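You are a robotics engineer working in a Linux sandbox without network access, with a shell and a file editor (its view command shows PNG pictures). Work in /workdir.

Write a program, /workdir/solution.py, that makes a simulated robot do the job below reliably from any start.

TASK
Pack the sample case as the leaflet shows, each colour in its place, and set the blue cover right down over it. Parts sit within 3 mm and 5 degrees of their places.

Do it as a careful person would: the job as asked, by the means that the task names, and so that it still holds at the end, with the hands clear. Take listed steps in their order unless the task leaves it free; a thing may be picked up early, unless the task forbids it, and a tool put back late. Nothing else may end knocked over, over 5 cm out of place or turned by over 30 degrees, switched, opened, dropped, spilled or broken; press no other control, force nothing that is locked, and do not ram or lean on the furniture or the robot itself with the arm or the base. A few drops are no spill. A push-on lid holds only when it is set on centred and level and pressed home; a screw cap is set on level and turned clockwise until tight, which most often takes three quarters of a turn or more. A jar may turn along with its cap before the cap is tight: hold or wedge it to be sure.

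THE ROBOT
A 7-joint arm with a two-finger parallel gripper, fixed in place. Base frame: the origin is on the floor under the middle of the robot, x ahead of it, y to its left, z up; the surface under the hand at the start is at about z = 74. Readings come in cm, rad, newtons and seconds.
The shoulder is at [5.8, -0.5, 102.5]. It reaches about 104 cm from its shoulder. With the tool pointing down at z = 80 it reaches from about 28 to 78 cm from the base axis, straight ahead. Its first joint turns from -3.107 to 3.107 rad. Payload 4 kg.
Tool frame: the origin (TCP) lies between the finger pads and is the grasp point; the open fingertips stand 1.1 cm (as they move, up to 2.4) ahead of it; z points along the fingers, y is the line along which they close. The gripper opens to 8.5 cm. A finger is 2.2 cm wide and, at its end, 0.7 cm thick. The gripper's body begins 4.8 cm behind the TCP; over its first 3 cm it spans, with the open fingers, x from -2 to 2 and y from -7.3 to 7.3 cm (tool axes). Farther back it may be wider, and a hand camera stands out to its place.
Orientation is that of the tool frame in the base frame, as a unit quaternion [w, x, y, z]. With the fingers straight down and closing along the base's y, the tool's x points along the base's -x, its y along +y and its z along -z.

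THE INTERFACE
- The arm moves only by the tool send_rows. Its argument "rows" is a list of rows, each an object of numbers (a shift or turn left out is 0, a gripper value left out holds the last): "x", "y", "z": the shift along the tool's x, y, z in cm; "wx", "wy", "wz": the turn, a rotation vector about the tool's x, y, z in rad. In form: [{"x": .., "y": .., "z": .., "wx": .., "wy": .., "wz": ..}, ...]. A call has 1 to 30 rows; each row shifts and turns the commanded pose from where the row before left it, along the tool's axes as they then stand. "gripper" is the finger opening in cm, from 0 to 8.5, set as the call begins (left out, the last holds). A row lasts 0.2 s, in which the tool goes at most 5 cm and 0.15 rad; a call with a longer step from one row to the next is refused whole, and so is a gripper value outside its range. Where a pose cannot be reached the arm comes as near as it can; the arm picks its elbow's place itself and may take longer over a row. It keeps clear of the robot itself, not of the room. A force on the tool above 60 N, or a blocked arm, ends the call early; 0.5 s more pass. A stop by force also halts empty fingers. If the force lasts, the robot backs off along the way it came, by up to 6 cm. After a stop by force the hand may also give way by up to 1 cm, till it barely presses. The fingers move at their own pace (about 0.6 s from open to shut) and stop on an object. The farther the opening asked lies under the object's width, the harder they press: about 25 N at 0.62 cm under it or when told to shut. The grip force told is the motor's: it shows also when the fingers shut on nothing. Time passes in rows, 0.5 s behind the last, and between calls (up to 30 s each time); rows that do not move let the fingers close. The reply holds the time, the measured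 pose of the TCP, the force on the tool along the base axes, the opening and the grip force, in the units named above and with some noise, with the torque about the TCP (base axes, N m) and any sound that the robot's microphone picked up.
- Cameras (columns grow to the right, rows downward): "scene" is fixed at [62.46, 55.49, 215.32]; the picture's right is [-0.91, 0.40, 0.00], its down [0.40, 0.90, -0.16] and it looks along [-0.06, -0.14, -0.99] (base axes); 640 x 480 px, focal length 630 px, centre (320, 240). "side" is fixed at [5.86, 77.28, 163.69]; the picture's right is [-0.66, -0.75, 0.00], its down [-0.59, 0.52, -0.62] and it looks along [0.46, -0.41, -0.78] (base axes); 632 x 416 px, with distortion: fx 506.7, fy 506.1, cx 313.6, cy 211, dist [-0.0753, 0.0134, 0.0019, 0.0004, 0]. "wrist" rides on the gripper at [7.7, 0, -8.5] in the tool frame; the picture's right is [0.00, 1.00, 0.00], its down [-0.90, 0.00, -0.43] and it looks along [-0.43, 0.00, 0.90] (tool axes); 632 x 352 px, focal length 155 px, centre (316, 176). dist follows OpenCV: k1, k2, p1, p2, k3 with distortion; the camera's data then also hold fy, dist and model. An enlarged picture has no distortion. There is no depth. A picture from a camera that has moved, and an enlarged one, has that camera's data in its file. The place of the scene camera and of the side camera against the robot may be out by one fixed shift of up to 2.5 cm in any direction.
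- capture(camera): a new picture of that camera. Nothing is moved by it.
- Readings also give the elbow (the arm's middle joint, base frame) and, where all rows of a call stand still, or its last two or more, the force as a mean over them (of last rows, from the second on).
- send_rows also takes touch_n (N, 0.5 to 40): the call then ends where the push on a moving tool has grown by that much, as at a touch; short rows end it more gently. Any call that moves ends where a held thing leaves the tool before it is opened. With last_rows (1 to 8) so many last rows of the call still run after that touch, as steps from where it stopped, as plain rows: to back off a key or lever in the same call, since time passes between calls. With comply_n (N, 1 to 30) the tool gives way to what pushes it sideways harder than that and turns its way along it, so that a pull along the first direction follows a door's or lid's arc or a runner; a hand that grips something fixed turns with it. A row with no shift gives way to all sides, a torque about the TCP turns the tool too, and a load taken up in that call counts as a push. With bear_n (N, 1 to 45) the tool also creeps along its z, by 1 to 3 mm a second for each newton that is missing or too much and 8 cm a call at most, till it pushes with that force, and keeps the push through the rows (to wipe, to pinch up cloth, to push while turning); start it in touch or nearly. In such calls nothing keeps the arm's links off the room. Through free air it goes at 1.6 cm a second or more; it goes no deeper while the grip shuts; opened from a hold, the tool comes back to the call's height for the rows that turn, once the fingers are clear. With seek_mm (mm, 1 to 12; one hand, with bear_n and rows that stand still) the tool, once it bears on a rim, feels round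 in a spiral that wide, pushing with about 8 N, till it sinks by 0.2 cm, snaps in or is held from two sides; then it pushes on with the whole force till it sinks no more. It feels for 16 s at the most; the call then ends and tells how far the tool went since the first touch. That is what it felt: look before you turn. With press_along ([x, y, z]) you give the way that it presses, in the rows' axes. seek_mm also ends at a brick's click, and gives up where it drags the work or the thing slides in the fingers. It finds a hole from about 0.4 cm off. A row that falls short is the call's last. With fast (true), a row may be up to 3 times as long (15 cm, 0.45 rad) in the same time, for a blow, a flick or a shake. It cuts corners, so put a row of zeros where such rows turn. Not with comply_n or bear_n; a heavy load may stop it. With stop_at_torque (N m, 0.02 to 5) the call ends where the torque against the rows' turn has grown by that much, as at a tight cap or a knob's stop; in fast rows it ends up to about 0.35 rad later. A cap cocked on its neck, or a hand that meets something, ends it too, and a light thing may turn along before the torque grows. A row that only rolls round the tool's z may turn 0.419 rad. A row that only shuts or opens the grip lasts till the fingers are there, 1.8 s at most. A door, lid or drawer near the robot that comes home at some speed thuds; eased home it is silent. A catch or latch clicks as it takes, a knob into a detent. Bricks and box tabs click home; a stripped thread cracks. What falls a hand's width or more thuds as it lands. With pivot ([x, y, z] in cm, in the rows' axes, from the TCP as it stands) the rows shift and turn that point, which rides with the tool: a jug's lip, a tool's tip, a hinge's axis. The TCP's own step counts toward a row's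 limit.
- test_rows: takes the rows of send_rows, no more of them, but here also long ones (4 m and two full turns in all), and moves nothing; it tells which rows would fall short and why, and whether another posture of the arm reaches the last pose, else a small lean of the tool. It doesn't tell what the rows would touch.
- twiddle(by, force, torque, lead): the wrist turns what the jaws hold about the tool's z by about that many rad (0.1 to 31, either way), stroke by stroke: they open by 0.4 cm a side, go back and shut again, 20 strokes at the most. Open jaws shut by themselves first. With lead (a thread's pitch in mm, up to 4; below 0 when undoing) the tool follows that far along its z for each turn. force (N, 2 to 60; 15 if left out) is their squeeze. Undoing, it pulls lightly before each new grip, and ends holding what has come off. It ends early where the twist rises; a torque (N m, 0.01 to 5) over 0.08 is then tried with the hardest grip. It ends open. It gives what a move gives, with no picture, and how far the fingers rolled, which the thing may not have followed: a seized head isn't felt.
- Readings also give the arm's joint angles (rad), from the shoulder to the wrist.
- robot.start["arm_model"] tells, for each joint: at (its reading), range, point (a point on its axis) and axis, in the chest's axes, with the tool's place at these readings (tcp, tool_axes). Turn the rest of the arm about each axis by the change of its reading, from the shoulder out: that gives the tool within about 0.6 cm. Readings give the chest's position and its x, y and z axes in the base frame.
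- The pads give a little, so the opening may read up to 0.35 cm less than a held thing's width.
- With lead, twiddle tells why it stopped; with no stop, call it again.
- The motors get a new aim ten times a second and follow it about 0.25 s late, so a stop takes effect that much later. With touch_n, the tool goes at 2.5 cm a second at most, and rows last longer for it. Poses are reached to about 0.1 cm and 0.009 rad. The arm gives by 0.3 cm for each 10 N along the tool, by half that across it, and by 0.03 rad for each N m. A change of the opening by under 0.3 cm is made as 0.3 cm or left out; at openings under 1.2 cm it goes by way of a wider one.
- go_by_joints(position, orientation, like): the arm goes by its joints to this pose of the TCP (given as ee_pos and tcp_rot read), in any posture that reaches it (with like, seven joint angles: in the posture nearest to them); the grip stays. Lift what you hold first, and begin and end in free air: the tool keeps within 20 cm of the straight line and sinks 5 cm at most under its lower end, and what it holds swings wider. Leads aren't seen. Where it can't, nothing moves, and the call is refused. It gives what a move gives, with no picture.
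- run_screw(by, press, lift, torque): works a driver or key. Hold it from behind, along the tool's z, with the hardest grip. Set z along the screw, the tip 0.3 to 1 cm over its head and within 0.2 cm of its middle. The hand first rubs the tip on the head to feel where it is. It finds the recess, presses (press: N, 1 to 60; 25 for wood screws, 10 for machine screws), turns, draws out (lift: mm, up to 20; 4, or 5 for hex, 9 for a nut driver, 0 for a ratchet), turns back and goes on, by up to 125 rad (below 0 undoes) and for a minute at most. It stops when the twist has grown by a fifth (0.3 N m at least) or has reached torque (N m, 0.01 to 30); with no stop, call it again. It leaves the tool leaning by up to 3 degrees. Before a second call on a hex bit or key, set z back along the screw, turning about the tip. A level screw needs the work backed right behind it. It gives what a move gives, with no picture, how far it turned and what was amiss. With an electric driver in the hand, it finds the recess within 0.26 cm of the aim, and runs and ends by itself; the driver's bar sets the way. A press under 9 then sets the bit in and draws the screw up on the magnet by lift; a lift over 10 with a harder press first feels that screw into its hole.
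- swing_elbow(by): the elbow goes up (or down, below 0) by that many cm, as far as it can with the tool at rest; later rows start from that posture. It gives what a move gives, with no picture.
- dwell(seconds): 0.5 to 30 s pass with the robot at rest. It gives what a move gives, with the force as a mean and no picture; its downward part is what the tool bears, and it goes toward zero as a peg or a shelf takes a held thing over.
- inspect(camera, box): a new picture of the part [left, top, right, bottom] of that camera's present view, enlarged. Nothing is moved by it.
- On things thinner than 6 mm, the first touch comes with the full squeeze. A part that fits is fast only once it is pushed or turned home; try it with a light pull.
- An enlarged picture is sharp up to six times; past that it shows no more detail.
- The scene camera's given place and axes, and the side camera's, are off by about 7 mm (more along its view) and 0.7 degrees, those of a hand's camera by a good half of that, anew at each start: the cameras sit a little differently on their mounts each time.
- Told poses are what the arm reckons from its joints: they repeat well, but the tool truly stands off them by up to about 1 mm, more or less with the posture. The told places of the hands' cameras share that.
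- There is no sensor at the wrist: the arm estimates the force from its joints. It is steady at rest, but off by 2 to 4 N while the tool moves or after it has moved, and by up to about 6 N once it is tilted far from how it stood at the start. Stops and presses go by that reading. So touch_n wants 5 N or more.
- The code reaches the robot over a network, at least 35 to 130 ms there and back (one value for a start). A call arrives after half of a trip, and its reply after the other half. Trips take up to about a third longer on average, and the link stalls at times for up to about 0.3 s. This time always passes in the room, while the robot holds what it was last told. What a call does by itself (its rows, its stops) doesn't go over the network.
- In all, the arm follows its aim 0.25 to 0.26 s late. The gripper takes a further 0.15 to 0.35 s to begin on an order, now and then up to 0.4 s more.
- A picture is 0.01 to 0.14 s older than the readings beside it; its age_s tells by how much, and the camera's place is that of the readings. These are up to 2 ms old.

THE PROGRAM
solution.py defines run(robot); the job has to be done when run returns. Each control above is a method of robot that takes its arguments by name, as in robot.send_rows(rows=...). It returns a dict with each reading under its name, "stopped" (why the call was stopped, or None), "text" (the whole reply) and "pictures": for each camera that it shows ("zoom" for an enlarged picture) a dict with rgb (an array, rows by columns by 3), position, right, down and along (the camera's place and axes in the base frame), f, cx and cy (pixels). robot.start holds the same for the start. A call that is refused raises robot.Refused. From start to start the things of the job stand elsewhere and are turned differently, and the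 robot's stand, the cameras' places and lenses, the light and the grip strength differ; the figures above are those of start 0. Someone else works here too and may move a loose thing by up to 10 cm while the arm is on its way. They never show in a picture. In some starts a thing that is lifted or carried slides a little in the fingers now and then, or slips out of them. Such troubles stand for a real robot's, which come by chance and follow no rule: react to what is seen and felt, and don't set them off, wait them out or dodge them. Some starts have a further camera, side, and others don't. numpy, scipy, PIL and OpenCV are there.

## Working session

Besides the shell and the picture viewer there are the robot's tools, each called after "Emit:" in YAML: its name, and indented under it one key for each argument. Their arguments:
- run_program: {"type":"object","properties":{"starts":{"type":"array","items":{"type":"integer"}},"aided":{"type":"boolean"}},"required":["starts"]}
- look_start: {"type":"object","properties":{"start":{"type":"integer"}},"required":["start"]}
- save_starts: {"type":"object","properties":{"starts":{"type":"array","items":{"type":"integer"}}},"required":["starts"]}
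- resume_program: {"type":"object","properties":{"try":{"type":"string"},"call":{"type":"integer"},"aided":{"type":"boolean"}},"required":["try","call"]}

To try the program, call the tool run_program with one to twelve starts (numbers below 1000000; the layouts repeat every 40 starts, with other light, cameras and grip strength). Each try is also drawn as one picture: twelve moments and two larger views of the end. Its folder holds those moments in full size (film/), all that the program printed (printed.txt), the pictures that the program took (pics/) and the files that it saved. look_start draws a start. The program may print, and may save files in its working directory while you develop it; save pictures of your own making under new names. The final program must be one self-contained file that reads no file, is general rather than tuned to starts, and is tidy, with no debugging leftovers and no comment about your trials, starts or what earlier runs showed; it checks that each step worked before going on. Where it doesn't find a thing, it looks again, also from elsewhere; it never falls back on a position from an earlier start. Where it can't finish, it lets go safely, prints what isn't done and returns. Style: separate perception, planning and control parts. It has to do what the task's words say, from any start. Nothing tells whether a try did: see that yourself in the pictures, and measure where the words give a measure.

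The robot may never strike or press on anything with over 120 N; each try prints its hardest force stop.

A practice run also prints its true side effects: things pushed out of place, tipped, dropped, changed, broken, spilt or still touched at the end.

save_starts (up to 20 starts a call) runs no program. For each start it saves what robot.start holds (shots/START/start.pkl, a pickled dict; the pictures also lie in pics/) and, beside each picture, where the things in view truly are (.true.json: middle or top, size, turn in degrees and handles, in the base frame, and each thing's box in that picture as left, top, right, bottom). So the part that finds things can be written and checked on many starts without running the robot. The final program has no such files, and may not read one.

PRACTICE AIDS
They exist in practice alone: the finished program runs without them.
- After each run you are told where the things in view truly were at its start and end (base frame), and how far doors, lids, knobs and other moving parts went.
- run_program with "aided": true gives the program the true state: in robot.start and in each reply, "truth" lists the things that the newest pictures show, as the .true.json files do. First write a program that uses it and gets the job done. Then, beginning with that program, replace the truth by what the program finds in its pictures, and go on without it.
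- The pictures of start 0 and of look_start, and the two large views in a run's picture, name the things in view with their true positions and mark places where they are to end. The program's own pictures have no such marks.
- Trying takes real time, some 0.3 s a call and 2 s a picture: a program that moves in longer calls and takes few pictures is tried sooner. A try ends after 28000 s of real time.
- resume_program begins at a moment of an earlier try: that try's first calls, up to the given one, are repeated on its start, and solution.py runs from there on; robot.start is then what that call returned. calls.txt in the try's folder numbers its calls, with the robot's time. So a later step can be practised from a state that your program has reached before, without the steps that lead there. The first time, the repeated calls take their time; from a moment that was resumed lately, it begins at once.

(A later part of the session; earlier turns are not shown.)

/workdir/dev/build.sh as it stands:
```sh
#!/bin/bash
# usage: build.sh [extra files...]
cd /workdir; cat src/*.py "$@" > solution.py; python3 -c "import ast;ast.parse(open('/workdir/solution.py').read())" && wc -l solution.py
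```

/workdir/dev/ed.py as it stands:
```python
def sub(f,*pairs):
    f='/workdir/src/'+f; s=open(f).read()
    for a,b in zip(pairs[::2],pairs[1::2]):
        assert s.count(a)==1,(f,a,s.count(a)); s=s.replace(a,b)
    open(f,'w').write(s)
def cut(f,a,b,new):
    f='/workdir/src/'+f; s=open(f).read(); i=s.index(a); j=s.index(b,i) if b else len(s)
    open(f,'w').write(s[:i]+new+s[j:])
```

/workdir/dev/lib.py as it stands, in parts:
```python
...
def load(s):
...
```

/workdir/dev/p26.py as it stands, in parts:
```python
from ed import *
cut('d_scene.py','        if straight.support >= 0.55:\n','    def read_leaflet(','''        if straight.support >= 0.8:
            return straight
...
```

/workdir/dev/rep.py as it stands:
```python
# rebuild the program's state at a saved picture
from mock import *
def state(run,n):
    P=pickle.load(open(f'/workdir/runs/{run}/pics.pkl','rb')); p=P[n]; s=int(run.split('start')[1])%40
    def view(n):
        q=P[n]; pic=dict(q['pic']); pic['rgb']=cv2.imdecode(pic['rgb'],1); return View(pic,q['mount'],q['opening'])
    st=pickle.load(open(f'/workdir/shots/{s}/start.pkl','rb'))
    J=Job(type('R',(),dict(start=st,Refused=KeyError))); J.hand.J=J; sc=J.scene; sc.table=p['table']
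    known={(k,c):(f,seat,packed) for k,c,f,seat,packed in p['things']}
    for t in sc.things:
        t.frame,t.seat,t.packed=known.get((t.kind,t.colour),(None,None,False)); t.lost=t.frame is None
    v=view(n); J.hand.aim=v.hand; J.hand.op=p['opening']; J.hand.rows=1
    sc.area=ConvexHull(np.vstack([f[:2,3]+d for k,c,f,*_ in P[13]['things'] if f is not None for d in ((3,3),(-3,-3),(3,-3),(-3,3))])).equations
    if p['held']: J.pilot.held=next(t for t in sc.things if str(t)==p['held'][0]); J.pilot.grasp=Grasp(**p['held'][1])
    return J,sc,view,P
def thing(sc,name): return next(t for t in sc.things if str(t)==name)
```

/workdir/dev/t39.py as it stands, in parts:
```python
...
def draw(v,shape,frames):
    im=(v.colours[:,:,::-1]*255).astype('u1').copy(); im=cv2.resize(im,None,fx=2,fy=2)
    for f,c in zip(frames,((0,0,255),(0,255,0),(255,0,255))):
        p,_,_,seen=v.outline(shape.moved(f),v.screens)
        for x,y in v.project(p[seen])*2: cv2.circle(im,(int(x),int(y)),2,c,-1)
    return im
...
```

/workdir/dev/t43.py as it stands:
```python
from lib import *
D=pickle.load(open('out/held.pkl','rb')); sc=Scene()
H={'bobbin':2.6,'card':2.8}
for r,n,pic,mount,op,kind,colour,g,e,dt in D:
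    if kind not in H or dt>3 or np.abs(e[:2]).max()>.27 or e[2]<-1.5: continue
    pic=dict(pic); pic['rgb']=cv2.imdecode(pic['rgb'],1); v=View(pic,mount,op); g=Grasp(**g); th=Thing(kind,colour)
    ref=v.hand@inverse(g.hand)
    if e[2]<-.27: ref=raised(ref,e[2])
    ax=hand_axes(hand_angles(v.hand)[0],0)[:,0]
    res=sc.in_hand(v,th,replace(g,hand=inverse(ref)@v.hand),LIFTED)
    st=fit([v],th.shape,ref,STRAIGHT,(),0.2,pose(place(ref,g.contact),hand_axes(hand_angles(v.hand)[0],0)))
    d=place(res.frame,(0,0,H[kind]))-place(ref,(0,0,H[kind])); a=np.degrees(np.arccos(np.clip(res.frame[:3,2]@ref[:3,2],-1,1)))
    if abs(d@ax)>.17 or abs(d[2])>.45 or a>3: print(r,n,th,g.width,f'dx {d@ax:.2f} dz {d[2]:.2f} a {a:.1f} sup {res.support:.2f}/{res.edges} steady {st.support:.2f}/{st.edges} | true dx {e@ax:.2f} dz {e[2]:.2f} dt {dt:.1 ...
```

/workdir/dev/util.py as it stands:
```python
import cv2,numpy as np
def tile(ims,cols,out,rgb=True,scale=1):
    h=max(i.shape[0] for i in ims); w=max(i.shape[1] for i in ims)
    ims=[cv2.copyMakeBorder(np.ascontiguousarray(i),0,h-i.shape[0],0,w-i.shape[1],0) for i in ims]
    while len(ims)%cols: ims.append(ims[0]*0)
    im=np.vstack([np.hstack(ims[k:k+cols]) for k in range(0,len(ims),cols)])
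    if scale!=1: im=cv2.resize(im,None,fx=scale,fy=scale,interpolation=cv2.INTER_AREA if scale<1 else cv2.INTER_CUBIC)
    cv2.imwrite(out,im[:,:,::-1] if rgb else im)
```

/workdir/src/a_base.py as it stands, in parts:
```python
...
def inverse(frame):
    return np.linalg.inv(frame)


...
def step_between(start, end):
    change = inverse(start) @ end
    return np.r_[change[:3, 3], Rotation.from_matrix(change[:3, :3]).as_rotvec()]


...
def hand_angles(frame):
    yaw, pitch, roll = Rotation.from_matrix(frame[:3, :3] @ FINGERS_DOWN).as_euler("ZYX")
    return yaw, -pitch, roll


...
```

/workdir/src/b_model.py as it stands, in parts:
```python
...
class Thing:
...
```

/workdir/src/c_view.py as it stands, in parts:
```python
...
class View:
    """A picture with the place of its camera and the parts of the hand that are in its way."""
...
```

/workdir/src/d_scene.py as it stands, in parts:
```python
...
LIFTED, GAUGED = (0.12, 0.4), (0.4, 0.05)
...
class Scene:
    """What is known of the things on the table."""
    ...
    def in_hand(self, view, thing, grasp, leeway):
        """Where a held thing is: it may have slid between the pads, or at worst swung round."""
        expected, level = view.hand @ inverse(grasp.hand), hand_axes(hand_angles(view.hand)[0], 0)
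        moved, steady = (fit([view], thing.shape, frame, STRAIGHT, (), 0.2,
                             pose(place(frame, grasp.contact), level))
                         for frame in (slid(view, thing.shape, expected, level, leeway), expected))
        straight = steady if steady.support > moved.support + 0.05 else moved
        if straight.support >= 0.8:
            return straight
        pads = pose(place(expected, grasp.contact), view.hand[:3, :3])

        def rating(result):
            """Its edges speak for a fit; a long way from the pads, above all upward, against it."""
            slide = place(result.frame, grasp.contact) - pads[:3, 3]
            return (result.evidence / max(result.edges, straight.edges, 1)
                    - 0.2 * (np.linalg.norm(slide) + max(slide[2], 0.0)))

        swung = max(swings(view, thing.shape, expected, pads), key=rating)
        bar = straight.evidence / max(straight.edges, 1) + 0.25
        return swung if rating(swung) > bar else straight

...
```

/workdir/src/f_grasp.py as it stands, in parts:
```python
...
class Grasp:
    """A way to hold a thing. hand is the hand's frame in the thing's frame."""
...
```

```bash
cd /workdir/dev && cat > p27.py <<'EOF'
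from ed import *
sub('d_scene.py',
"""        if straight.support >= 0.8:
            return straight
""",
"""        edge_on = grasp.width < 1  # a card held by its faces shows few edges and hides a swing
        if straight.support >= (0.55 if edge_on else 0.8):
            return straight
""")
EOF
python3 p27.py && (time python3 t43.py) 2>&1 | tail -30; python3 t40.py
```

```text
020_start12 66 pink card 0.7 dx -0.06 dz 0.73 a 0.0 sup 0.71/45 steady 0.60/45 | true dx -0.31 dz 0.54 dt 0.2
020_start12 67 pink card 0.7 dx -0.06 dz 0.74 a 0.1 sup 0.71/45 steady 0.58/45 | true dx -0.26 dz 0.46 dt 0.2
020_start13 45 orange bobbin 2.6 dx -0.51 dz 0.09 a 11.0 sup 0.92/62 steady 0.70/60 | true dx 0.09 dz 0.05 dt 0.2
021_start54 61 pink card 5.0 dx 0.27 dz 0.29 a 1.0 sup 0.70/54 steady 0.39/56 | true dx 0.07 dz -0.00 dt 2.9
022_start77 55 pink card 0.7 dx 0.12 dz 0.51 a 0.0 sup 1.00/19 steady 0.60/15 | true dx -0.14 dz -0.53 dt 0.3
022_start77 56 pink card 0.7 dx 0.13 dz 0.48 a 0.1 sup 0.84/19 steady 0.80/15 | true dx -0.10 dz -0.49 dt 0.3
5_start1422 46 teal card 0.7 dx -0.18 dz 0.24 a 0.2 sup 0.74/43 steady 0.53/45 | true dx -0.19 dz -0.03 dt 0.3
5_start1422 47 teal card 0.7 dx -0.18 dz 0.23 a 0.1 sup 0.91/43 steady 0.76/45 | true dx -0.18 dz -0.01 dt 0.3

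real	2m11.145s
user	1m51.431s
sys	0m1.709s
[[ 0.   -1.   -0.01  0.17]
 [-0.99  0.   -0.14  1.02]
 [ 0.14  0.01 -0.99  3.95]
 [ 0.    0.    0.    1.  ]]
259 steady 0.80 66 swung 0.83 63 [-0.02  0.1  -0.36 -0.02  0.01  0.  ] result 0.80 [ 0.05 -0.   -0.01 -0.   -0.   -0.  ]
262 steady 0.81 62 swung 0.83 63 [-0.01  0.09 -0.36 -0.03  0.    0.  ] result 0.81 [ 0.03  0.01 -0.01  0.    0.    0.  ]
269 steady 0.80 64 swung 0.86 63 [ 0.01  0.15 -0.52 -0.04 -0.    0.  ] result 0.80 [ 0.04  0.01 -0.01  0.   -0.    0.  ]
283 steady 0.26 58 swung 0.65 69 [ 0.13 -0.04  0.54  0.02 -0.01 -0.  ] result 0.64 [ 0.06  0.06  0.24  0.   -0.    0.  ]
1.00 n54 hang 5.55 lean 0.12 | 1.00 n54 hang 5.54 lean 0.12 | 1.00 n54 hang 5.57 lean 0.12 | 1.00 n54 hang 5.54 lean 0.12 | 1.00 n53 hang 5.39 lean 0.13 | 1.00 n54 hang 5.51 lean 0.12 | 1.00 n54 hang 5.54 lean 0.12 | 1.00 n54 hang 5.50 lean 0.12 | 1.00 n54 hang 5.49 lean 0.12 | 1.00 n54 hang 5.53 lean 0.12 | 1.00 n54 hang 5.52 lean 0.12 | 1.00 n54 hang 5.51 lean 0.12 | 1.00 n53 hang 5.39 lean 0.13 | 1.00 n54 hang 5.47 lean 0.12 | 1.00 n54 hang 5.53 lean 0.12 | 1.00 n54 hang 5.57 lean 0.12 | 1.00 n53 hang 5.38 lean 0.13 | 1.00 n54 hang 5.56 lean 0.12 | 1.00 n54 hang 5.50 lean 0.12 | 1.00 n54 hang 5.46 lean 0.12 | 1.00 n54 hang 5.52 lean 0.12 | 1.00 n54 hang 5.50 lean 0.12 | 1.00 n54 hang 5.53 lean 0.12 | 1.00 n54 hang 5.53 lean 0.12 | 
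```

```bash
cd /workdir/dev && cat > t44.py <<'EOF'
from lib import *
D=pickle.load(open('out/held.pkl','rb')); sc=Scene()
import t39
for r,n,pic,mount,op,kind,colour,g,e,dt in D:
    if not (r=='020_start13' and n in (45,46)): continue
    pic=dict(pic); pic['rgb']=cv2.imdecode(pic['rgb'],1); v=View(pic,mount,op); g=Grasp(**g); th=Thing(kind,colour)
    ref=v.hand@inverse(g.hand)
    res=sc.in_hand(v,th,g,LIFTED)
    print(n,th,g.width,g.contact,np.degrees(hand_angles(v.hand)),step_between(ref,res.frame).round(2),res.support)
    im=t39.draw(v,th.shape,[ref,res.frame]); print(im.shape)
    if n==45: cv2.imwrite('out/a.png',im)
EOF
python3 t44.py
```

```text
45 orange bobbin 2.6 [0. 0. 4.] [-90.005 -34.788   0.069] [ 1.    0.02  0.14 -0.   -0.19 -0.  ] 0.9193548387096774
(704, 1264, 3)
```

View /workdir/dev/out/a.png

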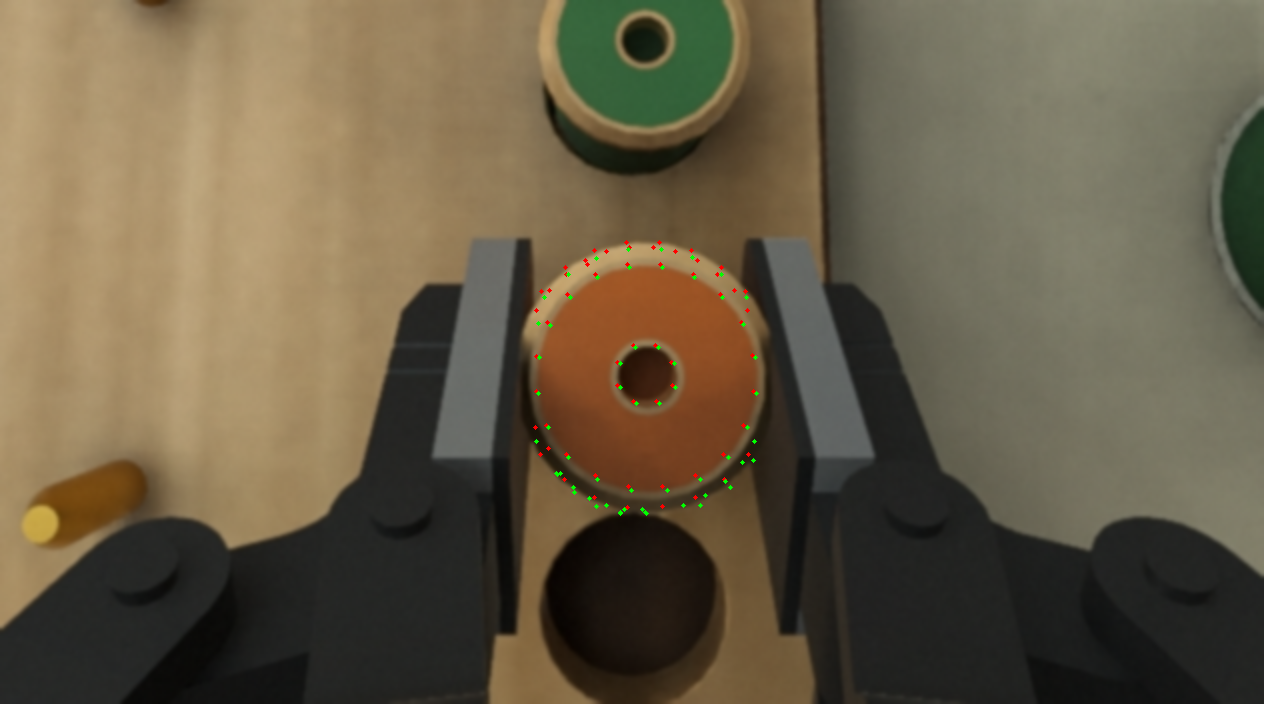

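```bash
cd /workdir/dev && cat > p28.py <<'EOF'
from ed import *
sub('d_scene.py',
"""        edge_on = grasp.width < 1  # a card held by its faces shows few edges and hides a swing
        if straight.support >= (0.55 if edge_on else 0.8):
            return straight
""",
"""        edgeways = thing.kind == 'card' and grasp.width > 1  # the hold that swings most easily
        if straight.support >= (0.8 if edgeways else 0.55):
            return straight
""")
EOF
python3 p28.py && grep -n "kind == " ../src/*.py | head -5; python3 t43.py 2>&1 | tail -30; python3 t40.py | head -9; cd .. && diff <(cat src/*.py) dev/final_024.py
```

```text
../src/b_model.py:216:    if kind == "card":
../src/b_model.py:255:        if self.kind == "cover":
../src/b_model.py:258:        return pose((*spots[self.seat], DECK if self.kind == "reel" else PLINTH[2]))
../src/d_scene.py:51:    rest, period = RESTS[kind][-1 if kind == "card" else 0]
../src/d_scene.py:102:        self.cards = [part for part in self.parts if part.kind == "card"]
020_start12 66 pink card 0.7 dx -0.06 dz 0.73 a 0.0 sup 0.71/45 steady 0.60/45 | true dx -0.31 dz 0.54 dt 0.2
020_start12 67 pink card 0.7 dx -0.06 dz 0.74 a 0.1 sup 0.71/45 steady 0.58/45 | true dx -0.26 dz 0.46 dt 0.2
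021_start54 61 pink card 5.0 dx 0.27 dz 0.29 a 1.0 sup 0.70/54 steady 0.39/56 | true dx 0.07 dz -0.00 dt 2.9
022_start77 55 pink card 0.7 dx 0.12 dz 0.51 a 0.0 sup 1.00/19 steady 0.60/15 | true dx -0.14 dz -0.53 dt 0.3
022_start77 56 pink card 0.7 dx 0.13 dz 0.48 a 0.1 sup 0.84/19 steady 0.80/15 | true dx -0.10 dz -0.49 dt 0.3
5_start1422 46 teal card 0.7 dx -0.18 dz 0.24 a 0.2 sup 0.74/43 steady 0.53/45 | true dx -0.19 dz -0.03 dt 0.3
5_start1422 47 teal card 0.7 dx -0.18 dz 0.23 a 0.1 sup 0.91/43 steady 0.76/45 | true dx -0.18 dz -0.01 dt 0.3
[[ 0.   -1.   -0.01  0.17]
 [-0.99  0.   -0.14  1.02]
 [ 0.14  0.01 -0.99  3.95]
 [ 0.    0.    0.    1.  ]]
259 steady 0.80 66 swung 0.83 63 [-0.02  0.1  -0.36 -0.02  0.01  0.  ] result 0.80 [ 0.05 -0.   -0.01 -0.   -0.   -0.  ]
262 steady 0.81 62 swung 0.83 63 [-0.01  0.09 -0.36 -0.03  0.    0.  ] result 0.81 [ 0.03  0.01 -0.01  0.    0.    0.  ]
269 steady 0.80 64 swung 0.86 63 [ 0.01  0.15 -0.52 -0.04 -0.    0.  ] result 0.80 [ 0.04  0.01 -0.01  0.   -0.    0.  ]
283 steady 0.26 58 swung 0.65 69 [ 0.13 -0.04  0.54  0.02 -0.01 -0.  ] result 0.64 [ 0.06  0.06  0.24  0.   -0.    0.  ]
1.00 n54 hang 5.55 lean 0.12 | 1.00 n54 hang 5.54 lean 0.12 | 1.00 n54 hang 5.57 lean 0.12 | 1.00 n54 hang 5.54 lean 0.12 | 1.00 n53 hang 5.39 lean 0.13 | 1.00 n54 hang 5.51 lean 0.12 | 1.00 n54 hang 5.54 lean 0.12 | 1.00 n54 hang 5.50 lean 0.12 | 1.00 n54 hang 5.49 lean 0.12 | 1.00 n54 hang 5.53 lean 0.12 | 1.00 n54 hang 5.52 lean 0.12 | 1.00 n54 hang 5.51 lean 0.12 | 1.00 n53 hang 5.39 lean 0.13 | 1.00 n54 hang 5.47 lean 0.12 | 1.00 n54 hang 5.53 lean 0.12 | 1.00 n54 hang 5.57 lean 0.12 | 1.00 n53 hang 5.38 lean 0.13 | 1.00 n54 hang 5.56 lean 0.12 | 1.00 n54 hang 5.50 lean 0.12 | 1.00 n54 hang 5.46 lean 0.12 | 1.00 n54 hang 5.52 lean 0.12 | 1.00 n54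 hang 5.50 lean 0.12 | 1.00 n54 hang 5.53 lean 0.12 | 1.00 n54 hang 5.53 lean 0.12 | 859,868d858
< def swings(view, shape, frame, pads):
<     """Fits of a held shape that may have swung round from frame, about the y axis of pads."""
<     frames = [nudged(pads, np.r_[0, 0, 0, 0, angle, 0]) @ inverse(pads) @ frame
<               for angle in np.linspace(-0.6, 0.6, 21)]
<     ticks = np.arange(-2.0, 2.1, 0.2)
<     shifts = lattice(ticks, [0], ticks) @ pads[:3, :3].T
<     found = [frame for _, frame in hunt(view, shape, frames, shifts, 0.2, view.screens, 3)]
<     return [fit([view], shape, frame, SWUNG, (), 0.4, pads) for frame in frames[4:17:3] + found]
< 
< 
1180,1181c1170
<         edgeways = thing.kind == 'card' and grasp.width > 1  # the hold that swings most easily
<         if straight.support >= (0.8 if edgeways else 0.55):
---
>         if straight.support >= 0.55:
1184,1193c1173,1180
< 
<         def rating(result):
<             """Its edges speak for a fit; a long way from the pads, above all upward, against it."""
<             slide = place(result.frame, grasp.contact) - pads[:3, 3]
<             return (result.evidence / max(result.edges, straight.edges, 1)
<                     - 0.2 * (np.linalg.norm(slide) + max(slide[2], 0.0)))
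< 
<         swung = max(swings(view, thing.shape, expected, pads), key=rating)
<         bar = straight.evidence / max(straight.edges, 1) + 0.25
<         return swung if rating(swung) > bar else straight
---
>         ticks = np.arange(-2.0, 2.1, 0.2)
>         frames = [nudged(pads, np.r_[0, 0, 0, 0, angle, 0]) @ inverse(pads) @ expected
>                   for angle in np.linspace(-0.6, 0.6, 21)]
>         found = hunt(view, thing.shape, frames, lattice(ticks, [0], ticks) @ pads[:3, :3].T, 0.2,
>                      view.screens, 3)
>         swung = max((fit([view], thing.shape, frame, SWUNG, (), 0.4, pads)
>                      for _, frame in [(0, expected), *found]), key=lambda result: result.evidence)
>         return swung if swung.evidence > straight.evidence + 0.22 * straight.edges else straight
1839d1825
<         self.sag = 0.0          # by how much the held thing may hang lower than it seems to
1863c1849
<                         scene.table) - self.sag
---
>                         scene.table)
2117d2102
<             pilot.sag += max(0.0, result.frame[2, 3] - thing.frame[2, 3])
2147c2132
<         pilot.held, pilot.grasp, pilot.sag = thing, replace(grasp, hand=inverse(hold)), 0.0
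---
>         pilot.held, pilot.grasp = thing, replace(grasp, hand=inverse(hold))
2206c2191
<         if 0.35 < gap() - depth < 2.0:      # it stands on the rim, so it hangs lower than was seen
---
>         if 0.35 < gap() - depth < 1.5:      # it stands on the rim, so it hangs lower than was seen
2233d2217
<             self.pilot.sag += 1.0
```

```bash
cd /workdir && sed -i "s/thing.kind == 'card' and/thing.kind == \"card\" and/" src/d_scene.py && dev/build.sh && awk 'length>100{print FILENAME": "FNR}' solution.py; python3 -m pyflakes solution.py 2>&1 | head; cp solution.py dev/final_025.py
```

```text
2379 solution.py
python3.13: No module named pyflakes
```

Emit:
run_program:
  starts: [2000,2055,2099,2143,2184,2227,2268,2309,2350,2391,2432,2473]

```text
start 2000: the program ran to its end; ended at 576 s after 366 calls; force stops 0; side effects: none; picture: runs/026_start2000/film.png
truly, at the start (base frame, cm): sample case middle [51.3, 27.2, 76.5], turned -14.0 degrees; blue silk bobbin middle [29.8, 37.3, 76.6], turned 95.0 degrees; yellow silk bobbin middle [30.0, 51.8, 76.6], turned 44.0 degrees; red silk bobbin middle [32.4, 45.5, 76.6], turned 70.0 degrees; green silk bobbin middle [33.4, 25.5, 76.6], turned -158.0 degrees; orange silk bobbin middle [31.0, 32.3, 76.6], turned -165.0 degrees; purple silk bobbin middle [60.3, 44.0, 76.6], turned 76.0 degrees; pink wool card middle [50.8, 8.5, 77.3], turned -90.0 degrees; teal wool card middle [41.8, 8.5, 77.3], turned -90.0 degrees; cream wool card middle [55.3, 8.5, 77.3], turned -90.0 degrees; brown wool card middle [46.3, 8.5, 77.3], turned -90.0 degrees; green braid reel middle [32.1, 5.7, 75.0], turned -143.0 degrees; red braid reel middle [52.3, -7.2, 75.0], turned -79.0 degrees;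 case cover middle [54.9, 61.4, 78.6], turned -102.0 degrees
truly, at the end (base frame, cm): sample case middle [51.4, 27.1, 76.5], turned -14.0 degrees; blue silk bobbin middle [43.4, 34.1, 77.8], turned 79.0 degrees; yellow silk bobbin middle [47.1, 33.1, 77.8], turned -25.0 degrees; red silk bobbin middle [50.7, 32.1, 77.8], turned 24.0 degrees; green silk bobbin middle [54.5, 31.2, 77.8], turned 154.0 degrees; orange silk bobbin middle [58.1, 30.2, 77.8], turned 162.0 degrees; purple silk bobbin middle [61.7, 29.3, 77.8], turned 3.0 degrees; pink wool card middle [42.2, 23.3, 78.0], turned 165.0 degrees; teal wool card middle [42.7, 25.7, 78.0], turned 166.0 degrees; cream wool card middle [43.4, 28.0, 78.0], turned 166.0 degrees; brown wool card middle [43.9, 30.3, 78.0], turned 166.0 degrees; green braid reel middle [50.9, 24.3, 77.6], turned 155.0 degrees; red braid reel middle [58.2, 22.4, 77.6], turned -34.0 degrees; case cover middle [51.5, 27.2, 79.8], turned 166.0 degrees; leaflet middle [83.9, 24.5, 87.3], turned -80.0 degrees
Setback: what the fingers held has slipped out.
The case is packed and covered.

start 2055: the program ran to its end; ended at 656 s after 389 calls; force stops 0; side effects: none; picture: runs/026_start2055/film.png
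truly, at the start (base frame, cm): sample case middle [49.6, 14.8, 76.5], turned -171.0 degrees; blue silk bobbin middle [44.0, 43.8, 76.6], turned 31.0 degrees; yellow silk bobbin middle [35.1, 45.8, 76.6], turned -55.0 degrees; red silk bobbin middle [29.8, 29.2, 76.6], turned -27.0 degrees; green silk bobbin middle [63.9, 28.4, 76.6], turned -118.0 degrees; orange silk bobbin middle [45.2, 55.6, 76.6], turned -170.0 degrees; purple silk bobbin middle [30.6, 20.8, 76.6], turned -56.0 degrees; pink wool card middle [50.8, -1.5, 77.3], turned -90.0 degrees; teal wool card middle [41.8, -1.5, 77.3], turned -90.0 degrees; cream wool card middle [55.3, -1.5, 77.3], turned -90.0 degrees; brown wool card middle [46.3, -1.5, 77.3], turned -90.0 degrees; green braid reel middle [37.1, -13.0, 75.0], turned 178.0 degrees; red braid reel middle [50.0, -11.9, 75.0], turned 60.0 degrees; case cover middle [58.1, 49.3, 78.6], turned -84.0 degrees
truly, at the end (base frame, cm): sample case middle [49.7, 14.9, 76.5], turned -171.0 degrees; blue silk bobbin middle [59.8, 11.8, 77.8], turned -4.0 degrees; yellow silk bobbin middle [56.0, 11.1, 77.8], turned -102.0 degrees; red silk bobbin middle [52.4, 10.5, 77.8], turned -67.0 degrees; green silk bobbin middle [48.5, 9.9, 77.8], turned -137.0 degrees; orange silk bobbin middle [44.8, 9.3, 77.8], turned -176.0 degrees; purple silk bobbin middle [41.0, 8.7, 77.8], turned -93.0 degrees; pink wool card middle [56.7, 22.1, 78.0], turned -171.0 degrees; teal wool card middle [57.0, 19.7, 78.0], turned -170.0 degrees; cream wool card middle [57.4, 17.3, 78.0], turned 9.0 degrees; brown wool card middle [57.8, 15.0, 78.0], turned 9.0 degrees; green braid reel middle [49.1, 17.6, 77.6], turned -128.0 degrees; red braid reel middle [41.6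, 16.4, 77.6], turned 130.0 degrees; case cover middle [49.7, 14.9, 79.8], turned 9.0 degrees
The case is packed and covered.

start 2099: the program ran to its end; ended at 556 s after 338 calls; force stops 0; side effects: none; picture: runs/026_start2099/film.png
truly, at the start (base frame, cm): sample case middle [48.4, 16.1, 76.5], turned -97.0 degrees; blue silk bobbin middle [42.5, 34.1, 76.6], turned -33.0 degrees; yellow silk bobbin middle [36.5, 53.1, 76.6], turned -48.0 degrees; red silk bobbin middle [61.7, 8.1, 76.6], turned -84.0 degrees; green silk bobbin middle [52.9, 42.3, 76.6], turned 39.0 degrees; orange silk bobbin middle [34.6, 62.7, 76.6], turned -101.0 degrees; purple silk bobbin middle [63.2, 42.0, 76.6], turned -172.0 degrees; pink wool card middle [50.7, -1.5, 77.3], turned -90.0 degrees; teal wool card middle [41.7, -1.5, 77.3], turned -90.0 degrees; cream wool card middle [55.2, -1.5, 77.3], turned -90.0 degrees; brown wool card middle [46.2, -1.5, 77.3], turned -90.0 degrees; green braid reel middle [32.6, 7.4, 75.0], turned -2.0 degrees; red braid reel middle [32.0, -12.1, 75.0], turned 43.0 degrees; case cover middle [57.8, 56.2, 78.6], turned -11.0 degrees
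truly, at the end (base frame, cm): sample case middle [48.4, 16.5, 76.5], turned -97.0 degrees; blue silk bobbin middle [54.2, 25.4, 77.8], turned -46.0 degrees; yellow silk bobbin middle [53.7, 21.7, 77.8], turned -45.0 degrees; red silk bobbin middle [53.3, 17.9, 77.8], turned -24.0 degrees; green silk bobbin middle [52.8, 14.1, 77.8], turned 69.0 degrees; orange silk bobbin middle [52.4, 10.3, 77.8], turned -99.0 degrees; purple silk bobbin middle [52.0, 6.5, 77.8], turned -172.0 degrees; pink wool card middle [43.4, 25.1, 78.0], turned 84.0 degrees; teal wool card middle [45.7, 24.8, 78.0], turned 84.0 degrees; cream wool card middle [48.1, 24.6, 78.0], turned 84.0 degrees; brown wool card middle [50.5, 24.3, 78.0], turned 84.0 degrees; green braid reel middle [45.6, 16.6, 77.6], turned 83.0 degrees; red braid reel middle [44.8, 9.1, 77.6], turned 98.0 degrees; case cover middle [48.3, 16.6, 79.8], turned 83.0 degrees
The case is packed and covered.

start 2143: the program ran to its end; ended at 588 s after 385 calls; force stops 0; side effects: none; picture: runs/026_start2143/film.png
truly, at the start (base frame, cm): sample case middle [53.3, 31.1, 76.5], turned 92.0 degrees; blue silk bobbin middle [37.8, 24.9, 76.6], turned -11.0 degrees; yellow silk bobbin middle [72.4, 49.2, 76.6], turned 3.0 degrees; red silk bobbin middle [43.8, 11.6, 76.6], turned 89.0 degrees; green silk bobbin middle [35.3, 41.9, 76.6], turned 36.0 degrees; orange silk bobbin middle [40.1, 34.1, 76.6], turned 174.0 degrees; purple silk bobbin middle [67.5, 30.3, 76.6], turned -91.0 degrees; pink wool card middle [55.7, 3.5, 77.3], turned -90.0 degrees; teal wool card middle [46.7, 3.5, 77.3], turned -90.0 degrees; cream wool card middle [60.2, 3.5, 77.3], turned -90.0 degrees; brown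 wool card middle [51.2, 3.5, 77.3], turned -90.0 degrees; green braid reel middle [69.6, -8.8, 75.0], turned -164.0 degrees; red braid reel middle [58.5, -7.0, 75.0], turned 64.0 degrees; case cover middle [47.7, 62.7, 78.6], turned -56.0 degrees; leaflet middle [82.0, 20.3, 87.3], turned -91.0 degrees
truly, at the end (base frame, cm): sample case middle [53.3, 31.1, 76.5], turned 92.0 degrees; blue silk bobbin middle [48.8, 21.5, 77.8], turned -22.0 degrees; yellow silk bobbin middle [48.8, 25.3, 77.8], turned -126.0 degrees; red silk bobbin middle [48.6, 29.1, 77.8], turned -178.0 degrees; green silk bobbin middle [48.5, 32.9, 77.8], turned 53.0 degrees; orange silk bobbin middle [48.4, 36.7, 77.8], turned -171.0 degrees; purple silk bobbin middle [48.3, 40.5, 77.8], turned -108.0 degrees; pink wool card middle [59.5, 23.3, 78.0], turned -88.0 degrees; teal wool card middle [57.1, 23.2, 78.0], turned -88.0 degrees; cream wool card middle [54.7, 23.1, 78.0], turned -88.0 degrees; brown wool card middle [52.3, 23.1, 78.0], turned -88.0 degrees; green braid reel middle [56.1, 31.4, 77.6], turned -88.0 degrees; red braid reel middle [55.8, 39.0, 77.6], turned 106.0 degrees; case cover middle [53.2, 31.2, 79.8], turned -88.0 degrees; leaflet middle [82.0, 20.3, 87.3], turned -91.0 degrees
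Setback: what the fingers held has slipped out.
The case is packed and covered.

start 2184: the program ran to its end; ended at 1035 s after 628 calls; force stops 0; side effects: none; picture: runs/026_start2184/film.png
truly, at the start (base frame, cm): sample case middle [53.6, 25.2, 76.5], turned 105.0 degrees; blue silk bobbin middle [39.6, 59.7, 76.6], turned 129.0 degrees; yellow silk bobbin middle [30.4, 32.2, 76.6], turned 5.0 degrees; red silk bobbin middle [33.8, 18.2, 76.6], turned -31.0 degrees; green silk bobbin middle [30.7, 41.4, 76.6], turned 156.0 degrees; orange silk bobbin middle [30.1, 49.4, 76.6], turned 107.0 degrees; purple silk bobbin middle [36.4, 32.9, 76.6], turned -40.0 degrees; pink wool card middle [50.7, 3.5, 77.3], turned -90.0 degrees; teal wool card middle [41.7, 3.5, 77.3], turned -90.0 degrees; cream wool card middle [55.2, 3.5, 77.3], turned -90.0 degrees; brown wool card middle [46.2, 3.5, 77.3], turned -90.0 degrees; green braid reel middle [52.3, -9.3, 75.0], turned 94.0 degrees; red braid reel middle [38.1, -12.2, 75.0], turned -43.0 degrees; case cover middle [56.5, 58.1, 78.6], turned -85.0 degrees
truly, at the end (base frame, cm): sample case middle [53.8, 25.1, 76.5], turned 105.0 degrees; blue silk bobbin middle [51.8, 14.7, 77.8], turned 85.0 degrees; yellow silk bobbin middle [50.8, 18.4, 77.8], turned 32.0 degrees; red silk bobbin middle [49.8, 22.1, 77.8], turned 27.0 degrees; green silk bobbin middle [48.7, 25.7, 77.8], turned -175.0 degrees; orange silk bobbin middle [47.7, 29.4, 77.8], turned 132.0 degrees; purple silk bobbin middle [46.7, 33.0, 77.8], turned -4.0 degrees; pink wool card middle [61.6, 19.0, 78.0], turned -75.0 degrees; teal wool card middle [59.4, 18.4, 78.0], turned -75.0 degrees; cream wool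 card middle [57.1, 17.7, 78.0], turned -74.0 degrees; brown wool card middle [54.7, 17.1, 78.0], turned -75.0 degrees; green braid reel middle [56.4, 26.1, 77.6], turned -176.0 degrees; red braid reel middle [54.3, 33.4, 77.6], turned 33.0 degrees; case cover middle [53.8, 25.1, 79.8], turned -75.0 degrees; leaflet middle [78.8, 17.6, 87.3], turned -93.0 degrees
Setback: the pink card cannot be set down as it is held.
Setback: the pink card has moved.
The case is packed and covered.

start 2227: the program ran to its end; ended at 542 s after 349 calls; force stops 0; side effects: none; picture: runs/026_start2227/film.png
truly, at the start (base frame, cm): sample case middle [65.2, 30.7, 76.5], turned 80.0 degrees; blue silk bobbin middle [48.9, 50.8, 76.6], turned -83.0 degrees; yellow silk bobbin middle [47.0, 73.1, 76.6], turned -129.0 degrees; red silk bobbin middle [46.2, 33.8, 76.6], turned -35.0 degrees; green silk bobbin middle [38.9, 48.8, 76.6], turned -77.0 degrees; orange silk bobbin middle [51.2, 35.4, 76.6], turned 79.0 degrees; purple silk bobbin middle [41.6, 43.0, 76.6], turned -85.0 degrees; pink wool card middle [60.7, 8.5, 77.3], turned -90.0 degrees; teal wool card middle [51.8, 8.5, 77.3], turned -90.0 degrees; cream wool card middle [65.2, 8.5, 77.3], turned -90.0 degrees; brown wool card middle [56.2, 8.5, 77.3], turned -90.0 degrees; green braid reel middle [53.9, -4.9, 75.0], turned 47.0 degrees; red braid reel middle [49.2, 23.1, 75.0], turned -95.0 degrees; case cover middle [72.5, 66.2, 78.6], turned 169.0 degrees
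truly, at the end (base frame, cm): sample case middle [65.2, 30.8, 76.5], turned 80.0 degrees; blue silk bobbin middle [59.0, 22.2, 77.8], turned -114.0 degrees; yellow silk bobbin middle [59.6, 26.0, 77.8], turned 88.0 degrees; red silk bobbin middle [60.2, 29.8, 77.8], turned -16.0 degrees; green silk bobbin middle [60.9, 33.5, 77.8], turned -70.0 degrees; orange silk bobbin middle [61.5, 37.2, 77.8], turned 97.0 degrees; purple silk bobbin middle [62.2, 40.9, 77.8], turned -80.0 degrees; pink wool card middle [69.8, 21.9, 78.0], turned -100.0 degrees; teal wool card middle [67.4, 22.3, 78.0], turned -100.0 degrees; cream wool card middle [65.0, 22.7, 78.0], turned -100.0 degrees; brown wool card middle [62.7, 23.1, 78.0], turned -100.0 degrees; green braid reel middle [68.0, 30.6, 77.6], turned 68.0 degrees; red braid reel middle [69.3, 38.1, 77.6], turned -27.0 degrees; case cover middle [65.3, 30.8, 79.8], turned 80.0 degrees; leaflet middle [95.0, 29.3, 87.3], turned -79.0 degrees
The case is packed and covered.

start 2268: the program ran to its end; ended at 698 s after 420 calls; force stops 0; side effects: none; picture: runs/026_start2268/film.png
truly, at the start (base frame, cm): sample case middle [74.6, 16.9, 76.5], turned -98.0 degrees; blue silk bobbin middle [54.7, 50.9, 76.6], turned -177.0 degrees; yellow silk bobbin middle [59.5, 40.2, 76.6], turned 25.0 degrees; red silk bobbin middle [81.8, 37.6, 76.6], turned -100.0 degrees; green silk bobbin middle [58.1, 21.2, 76.6], turned -176.0 degrees; orange silk bobbin middle [45.5, 25.3, 76.6], turned -137.0 degrees; purple silk bobbin middle [49.6, 42.8, 76.6], turned -3.0 degrees; pink wool card middle [65.8, -1.5, 77.3], turned -90.0 degrees; teal wool card middle [56.8, -1.5, 77.3], turned -90.0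 degrees; cream wool card middle [70.3, -1.5, 77.3], turned -90.0 degrees; brown wool card middle [61.3, -1.5, 77.3], turned -90.0 degrees; green braid reel middle [46.3, 0.9, 75.0], turned -108.0 degrees; red braid reel middle [76.0, -8.3, 75.0], turned -175.0 degrees; case cover middle [77.0, 56.6, 78.6], turned -20.0 degrees
truly, at the end (base frame, cm): sample case middle [74.9, 17.1, 76.5], turned -98.0 degrees; blue silk bobbin middle [80.8, 25.9, 77.8], turned 148.0 degrees; yellow silk bobbin middle [80.3, 22.1, 77.8], turned 62.0 degrees; red silk bobbin middle [79.8, 18.3, 77.8], turned -60.0 degrees; green silk bobbin middle [79.3, 14.6, 77.8], turned -111.0 degrees; orange silk bobbin middle [78.7, 10.8, 77.8], turned -172.0 degrees; purple silk bobbin middle [78.2, 7.1, 77.8], turned 29.0 degrees; pink wool card middle [70.1, 25.9, 78.0], turned 82.0 degrees; teal wool card middle [72.4, 25.5, 78.0], turned 82.0 degrees; cream wool card middle [74.8, 25.1, 78.0], turned -98.0 degrees; brown wool card middle [77.1, 24.8, 78.0], turned 82.0 degrees; green braid reel middle [72.1, 17.2, 77.6], turned 5.0 degrees; red braid reel middle [71.1, 9.7, 77.6], turned -139.0 degrees; case cover middle [74.9, 17.2, 79.8], turned -98.0 degrees; leaflet middle [96.3, 8.9, 87.3], turned -92.0 degrees
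Setback: the red reel has moved.
The case is packed and covered.

start 2309: the program ran to its end; ended at 538 s after 331 calls; force stops 0; side effects: none; picture: runs/026_start2309/film.png
truly, at the start (base frame, cm): sample case middle [52.9, 24.4, 76.5], turned 168.0 degrees; blue silk bobbin middle [46.3, 41.0, 76.6], turned 87.0 degrees; yellow silk bobbin middle [42.0, 46.6, 76.6], turned 76.0 degrees; red silk bobbin middle [41.1, 52.9, 76.6], turned -177.0 degrees; green silk bobbin middle [38.7, 40.3, 76.6], turned -165.0 degrees; orange silk bobbin middle [35.6, 57.1, 76.6], turned 42.0 degrees; purple silk bobbin middle [45.6, 58.3, 76.6], turned 110.0 degrees; pink wool card middle [55.7, 8.5, 77.3], turned -90.0 degrees; teal wool card middle [46.7, 8.5, 77.3], turned -90.0 degrees; cream wool card middle [60.2, 8.5, 77.3], turned -90.0 degrees; brown wool card middle [51.2, 8.5, 77.3], turned -90.0 degrees; green braid reel middle [40.6, -2.4, 75.0], turned -139.0 degrees; red braid reel middle [53.7, -2.4, 75.0], turned -40.0 degrees; case cover middle [64.5, 55.5, 78.6], turned -104.0 degrees
truly, at the end (base frame, cm): sample case middle [53.0, 24.3, 76.5], turned 169.0 degrees; blue silk bobbin middle [61.4, 17.8, 77.8], turned 59.0 degrees; yellow silk bobbin middle [57.6, 18.6, 77.8], turned 42.0 degrees; red silk bobbin middle [53.9, 19.3, 77.8], turned 119.0 degrees; green silk bobbin middle [50.2, 20.0, 77.8], turned 151.0 degrees; orange silk bobbin middle [46.4, 20.8, 77.8], turned -13.0 degrees; purple silk bobbin middle [42.8, 21.5, 77.8], turned 22.0 degrees; pink wool card middle [62.0, 28.6, 78.0], turned 169.0 degrees; teal wool card middle [61.5, 26.2, 78.0], turned 169.0 degrees; cream wool card middle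 [61.0, 23.9, 78.0], turned 169.0 degrees; brown wool card middle [60.6, 21.6, 78.0], turned 168.0 degrees; green braid reel middle [53.3, 27.1, 77.6], turned -120.0 degrees; red braid reel middle [45.9, 28.5, 77.6], turned -6.0 degrees; case cover middle [53.1, 24.3, 79.8], turned 169.0 degrees
The case is packed and covered.

start 2350: the program ran to its end; ended at 598 s after 340 calls; force stops 0; side effects: none; picture: runs/026_start2350/film.png
truly, at the start (base frame, cm): sample case middle [67.5, 22.4, 76.5], turned -50.0 degrees; blue silk bobbin middle [45.2, 39.1, 76.6], turned 20.0 degrees; yellow silk bobbin middle [44.6, 48.9, 76.6], turned -174.0 degrees; red silk bobbin middle [47.7, 17.1, 76.6], turned 23.0 degrees; green silk bobbin middle [51.2, 71.4, 76.6], turned -61.0 degrees; orange silk bobbin middle [45.9, 27.9, 76.6], turned -161.0 degrees; purple silk bobbin middle [58.6, 41.0, 76.6], turned 10.0 degrees; pink wool card middle [65.8, 3.5, 77.3], turned -90.0 degrees; teal wool card middle [56.8, 3.5, 77.3], turned -90.0 degrees; cream wool card middle [70.3, 3.5, 77.3], turned -90.0 degrees; brown wool card middle [61.3, 3.5, 77.3], turned -90.0 degrees; green braid reel middle [59.3, -12.4, 75.0], turned -142.0 degrees; red braid reel middle [84.1, 0.6, 75.0], turned 136.0 degrees; case cover middle [73.6, 56.2, 78.6], turned -72.0 degrees
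truly, at the end (base frame, cm): sample case middle [67.8, 22.9, 76.5], turned -50.0 degrees; blue silk bobbin middle [65.2, 33.2, 77.8], turned 11.0 degrees; yellow silk bobbin middle [67.7, 30.3, 77.8], turned 108.0 degrees; red silk bobbin middle [70.2, 27.4, 77.8], turned 30.0 degrees; green silk bobbin middle [72.5, 24.5, 77.8], turned -173.0 degrees; orange silk bobbin middle [75.1, 21.6, 77.8], turned 93.0 degrees; purple silk bobbin middle [77.5, 18.7, 77.8], turned -67.0 degrees; pink wool card middle [58.0, 25.1, 78.0], turned 130.0 degrees; teal wool card middle [59.8, 26.7, 78.0], turned 130.0 degrees; cream wool card middle [61.7, 28.3, 78.0], turned 130.0 degrees; brown wool card middle [63.5, 29.8, 78.0], turned 130.0 degrees; green braid reel middle [65.8, 21.0, 77.6], turned 169.0 degrees; red braid reel middle [70.7, 15.2, 77.6], turned 116.0 degrees; case cover middle [67.8, 23.0, 79.8], turned -50.0 degrees; leaflet middle [97.4, 30.7, 87.3], turned -89.0 degrees
The case is packed and covered.

start 2391: the program ran to its end; ended at 411 s after 249 calls; force stops 0; side effects: none; picture: runs/026_start2391/film.png
truly, at the start (base frame, cm): sample case middle [48.4, 32.9, 76.5], turned 48.0 degrees; blue silk bobbin middle [17.4, 41.4, 76.6], turned 140.0 degrees; yellow silk bobbin middle [11.6, 42.4, 76.6], turned 127.0 degrees; red silk bobbin middle [13.5, 68.2, 76.6], turned -169.0 degrees; green silk bobbin middle [30.2, 32.8, 76.6], turned 159.0 degrees; orange silk bobbin middle [3.2, 55.1, 76.6], turned -103.0 degrees; purple silk bobbin middle [22.5, 43.2, 76.6], turned 16.0 degrees; pink wool card middle [61.7, 24.2, 77.3], turned -45.0 degrees; teal wool card middle [55.3, 17.8, 77.3], turned -45.0 degrees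; cream wool card middle [64.9, 27.4, 77.3], turned -45.0 degrees; brown wool card middle [58.5, 21.0, 77.3], turned -45.0 degrees; green braid reel middle [70.7, 1.6, 75.0], turned 164.0 degrees; red braid reel middle [73.5, 34.1, 75.0], turned -71.0 degrees; case cover middle [33.8, 58.5, 78.6], turned 65.0 degrees
truly, at the end (base frame, cm): sample case middle [48.4, 32.9, 76.5], turned 48.0 degrees; blue silk bobbin middle [17.4, 41.4, 76.6], turned 140.0 degrees; yellow silk bobbin middle [11.6, 42.4, 76.6], turned 127.0 degrees; red silk bobbin middle [13.5, 68.2, 76.6], turned -169.0 degrees; green silk bobbin middle [30.2, 32.8, 76.6], turned 159.0 degrees; orange silk bobbin middle [3.2, 55.1, 76.6], turned -103.0 degrees; purple silk bobbin middle [22.5, 43.2, 76.6], turned 16.0 degrees; pink wool card middle [61.7, 24.2, 77.3], turned -45.0 degrees; teal wool card middle [55.3, 17.8, 77.3], turned -45.0 degrees; cream wool card middle [64.9, 27.4, 77.3], turned -45.0 degrees; brown wool card middle [58.5, 21.0, 77.3], turned -45.0 degrees; green braid reel middle [70.7, 1.6, 75.0], turned 164.0 degrees; red braid reel middle [73.5, 34.1, 75.0], turned -71.0 degrees; case cover middle [33.8, 58.5, 78.6], turned 65.0 degrees; leaflet middle [68.8, 64.9, 87.3], turned -51.0 degrees
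Setback: the hand camera could not be calibrated.
Setback: the hand camera could not be calibrated.
Setback: the hand camera could not be calibrated.
Setback: the hand camera could not be calibrated.
Setback: the hand camera could not be calibrated.
Setback: the hand camera could not be calibrated.
Not in place: red bobbin, orange bobbin, yellow bobbin, green bobbin, blue bobbin, purple bobbin, teal card, brown card, pink card, cream card, red reel, green reel, cover.

start 2432: the program ran to its end; ended at 593 s after 345 calls; force stops 0; side effects: none; picture: runs/026_start2432/film.png
truly, at the start (base frame, cm): sample case middle [70.3, 14.3, 76.5], turned -82.0 degrees; blue silk bobbin middle [57.0, 1.8, 76.6], turned 58.0 degrees; yellow silk bobbin middle [46.5, 52.5, 76.6], turned -47.0 degrees; red silk bobbin middle [49.4, 12.3, 76.6], turned -6.0 degrees; green silk bobbin middle [45.3, 17.7, 76.6], turned -64.0 degrees; orange silk bobbin middle [50.2, 24.4, 76.6], turned 165.0 degrees; purple silk bobbin middle [56.1, 16.4, 76.6], turned -78.0 degrees; pink wool card middle [65.8, -6.5, 77.3], turned -90.0 degrees; teal wool card middle [56.8, -6.5, 77.3], turned -90.0 degrees; cream wool card middle [70.3, -6.5, 77.3], turned -90.0 degrees; brown wool card middle [61.3, -6.5, 77.3], turned -90.0 degrees; green braid reel middle [72.9, -25.9, 75.0], turned 117.0 degrees; red braid reel middle [56.4, -19.1, 75.0], turned -141.0 degrees; case cover middle [61.3, 48.8, 78.6], turned -106.0 degrees
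truly, at the end (base frame, cm): sample case middle [70.3, 14.2, 76.5], turned -82.0 degrees; blue silk bobbin middle [73.6, 24.3, 77.8], turned 33.0 degrees; yellow silk bobbin middle [74.2, 20.5, 77.8], turned -52.0 degrees; red silk bobbin middle [74.6, 16.7, 77.8], turned -30.0 degrees; green silk bobbin middle [75.2, 12.9, 77.8], turned 141.0 degrees; orange silk bobbin middle [75.7, 9.1, 77.8], turned 27.0 degrees; purple silk bobbin middle [76.2, 5.4, 77.8], turned 170.0 degrees; pink wool card middle [63.2, 21.3, 78.0], turned 98.0 degrees; teal wool card middle [65.6, 21.6, 78.0], turned 98.0 degrees; cream wool card middle [68.0, 21.9, 78.0], turned 98.0 degrees; brown wool card middle [70.4, 22.3, 78.0], turned 98.0 degrees; green braid reel middle [67.5, 13.7, 77.6], turned -160.0 degrees; red braid reel middle [68.6, 6.1, 77.6], turned -148.0 degrees; case cover middle [70.2, 14.2, 79.8], turned -82.0 degrees; leaflet middle [95.6, 9.2, 87.3], turned -82.0 degrees
The case is packed and covered.

start 2473: the program ran to its end; ended at 612 s after 383 calls; force stops 0; side effects: none; picture: runs/026_start2473/film.png
truly, at the start (base frame, cm): sample case middle [53.5, 17.9, 76.5], turned 177.0 degrees; blue silk bobbin middle [44.0, 45.7, 76.6], turned -160.0 degrees; yellow silk bobbin middle [29.8, 48.9, 76.6], turned 14.0 degrees; red silk bobbin middle [68.5, 46.3, 76.6], turned -41.0 degrees; green silk bobbin middle [50.8, 43.7, 76.6], turned -25.0 degrees; orange silk bobbin middle [52.3, 30.0, 76.6], turned -77.0 degrees; purple silk bobbin middle [41.7, 33.9, 76.6], turned -36.0 degrees; pink wool card middle [50.8, 3.5, 77.3], turned -90.0 degrees; teal wool card middle [41.8, 3.5, 77.3], turned -90.0 degrees; cream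 wool card middle [55.3, 3.5, 77.3], turned -90.0 degrees; brown wool card middle [46.3, 3.5, 77.3], turned -90.0 degrees; green braid reel middle [47.8, -8.1, 75.0], turned 46.0 degrees; red braid reel middle [70.7, -11.8, 75.0], turned -96.0 degrees; case cover middle [50.9, 59.7, 78.6], turned 179.0 degrees
truly, at the end (base frame, cm): sample case middle [53.6, 17.9, 76.5], turned 177.0 degrees; blue silk bobbin middle [62.8, 12.7, 77.8], turned 152.0 degrees; yellow silk bobbin middle [59.0, 13.0, 77.8], turned -31.0 degrees; red silk bobbin middle [55.2, 13.2, 77.8], turned -138.0 degrees; green silk bobbin middle [51.4, 13.3, 77.8], turned -50.0 degrees; orange silk bobbin middle [47.7, 13.5, 77.8], turned -90.0 degrees; purple silk bobbin middle [43.9, 13.8, 77.8], turned -64.0 degrees; pink wool card middle [61.8, 23.5, 78.0], turned 177.0 degrees; teal wool card middle [61.7, 21.1, 78.0], turned 177.0 degrees; cream wool card middle [61.6, 18.7, 78.0], turned 177.0 degrees; brown wool card middle [61.5, 16.3, 78.0], turned 177.0 degrees; green braid reel middle [53.6, 20.8, 77.6], turned 73.0 degrees; red braid reel middle [46.0, 21.1, 77.6], turned -39.0 degrees; case cover middle [53.6, 17.9, 79.8], turned 177.0 degrees
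The case is packed and covered.
```

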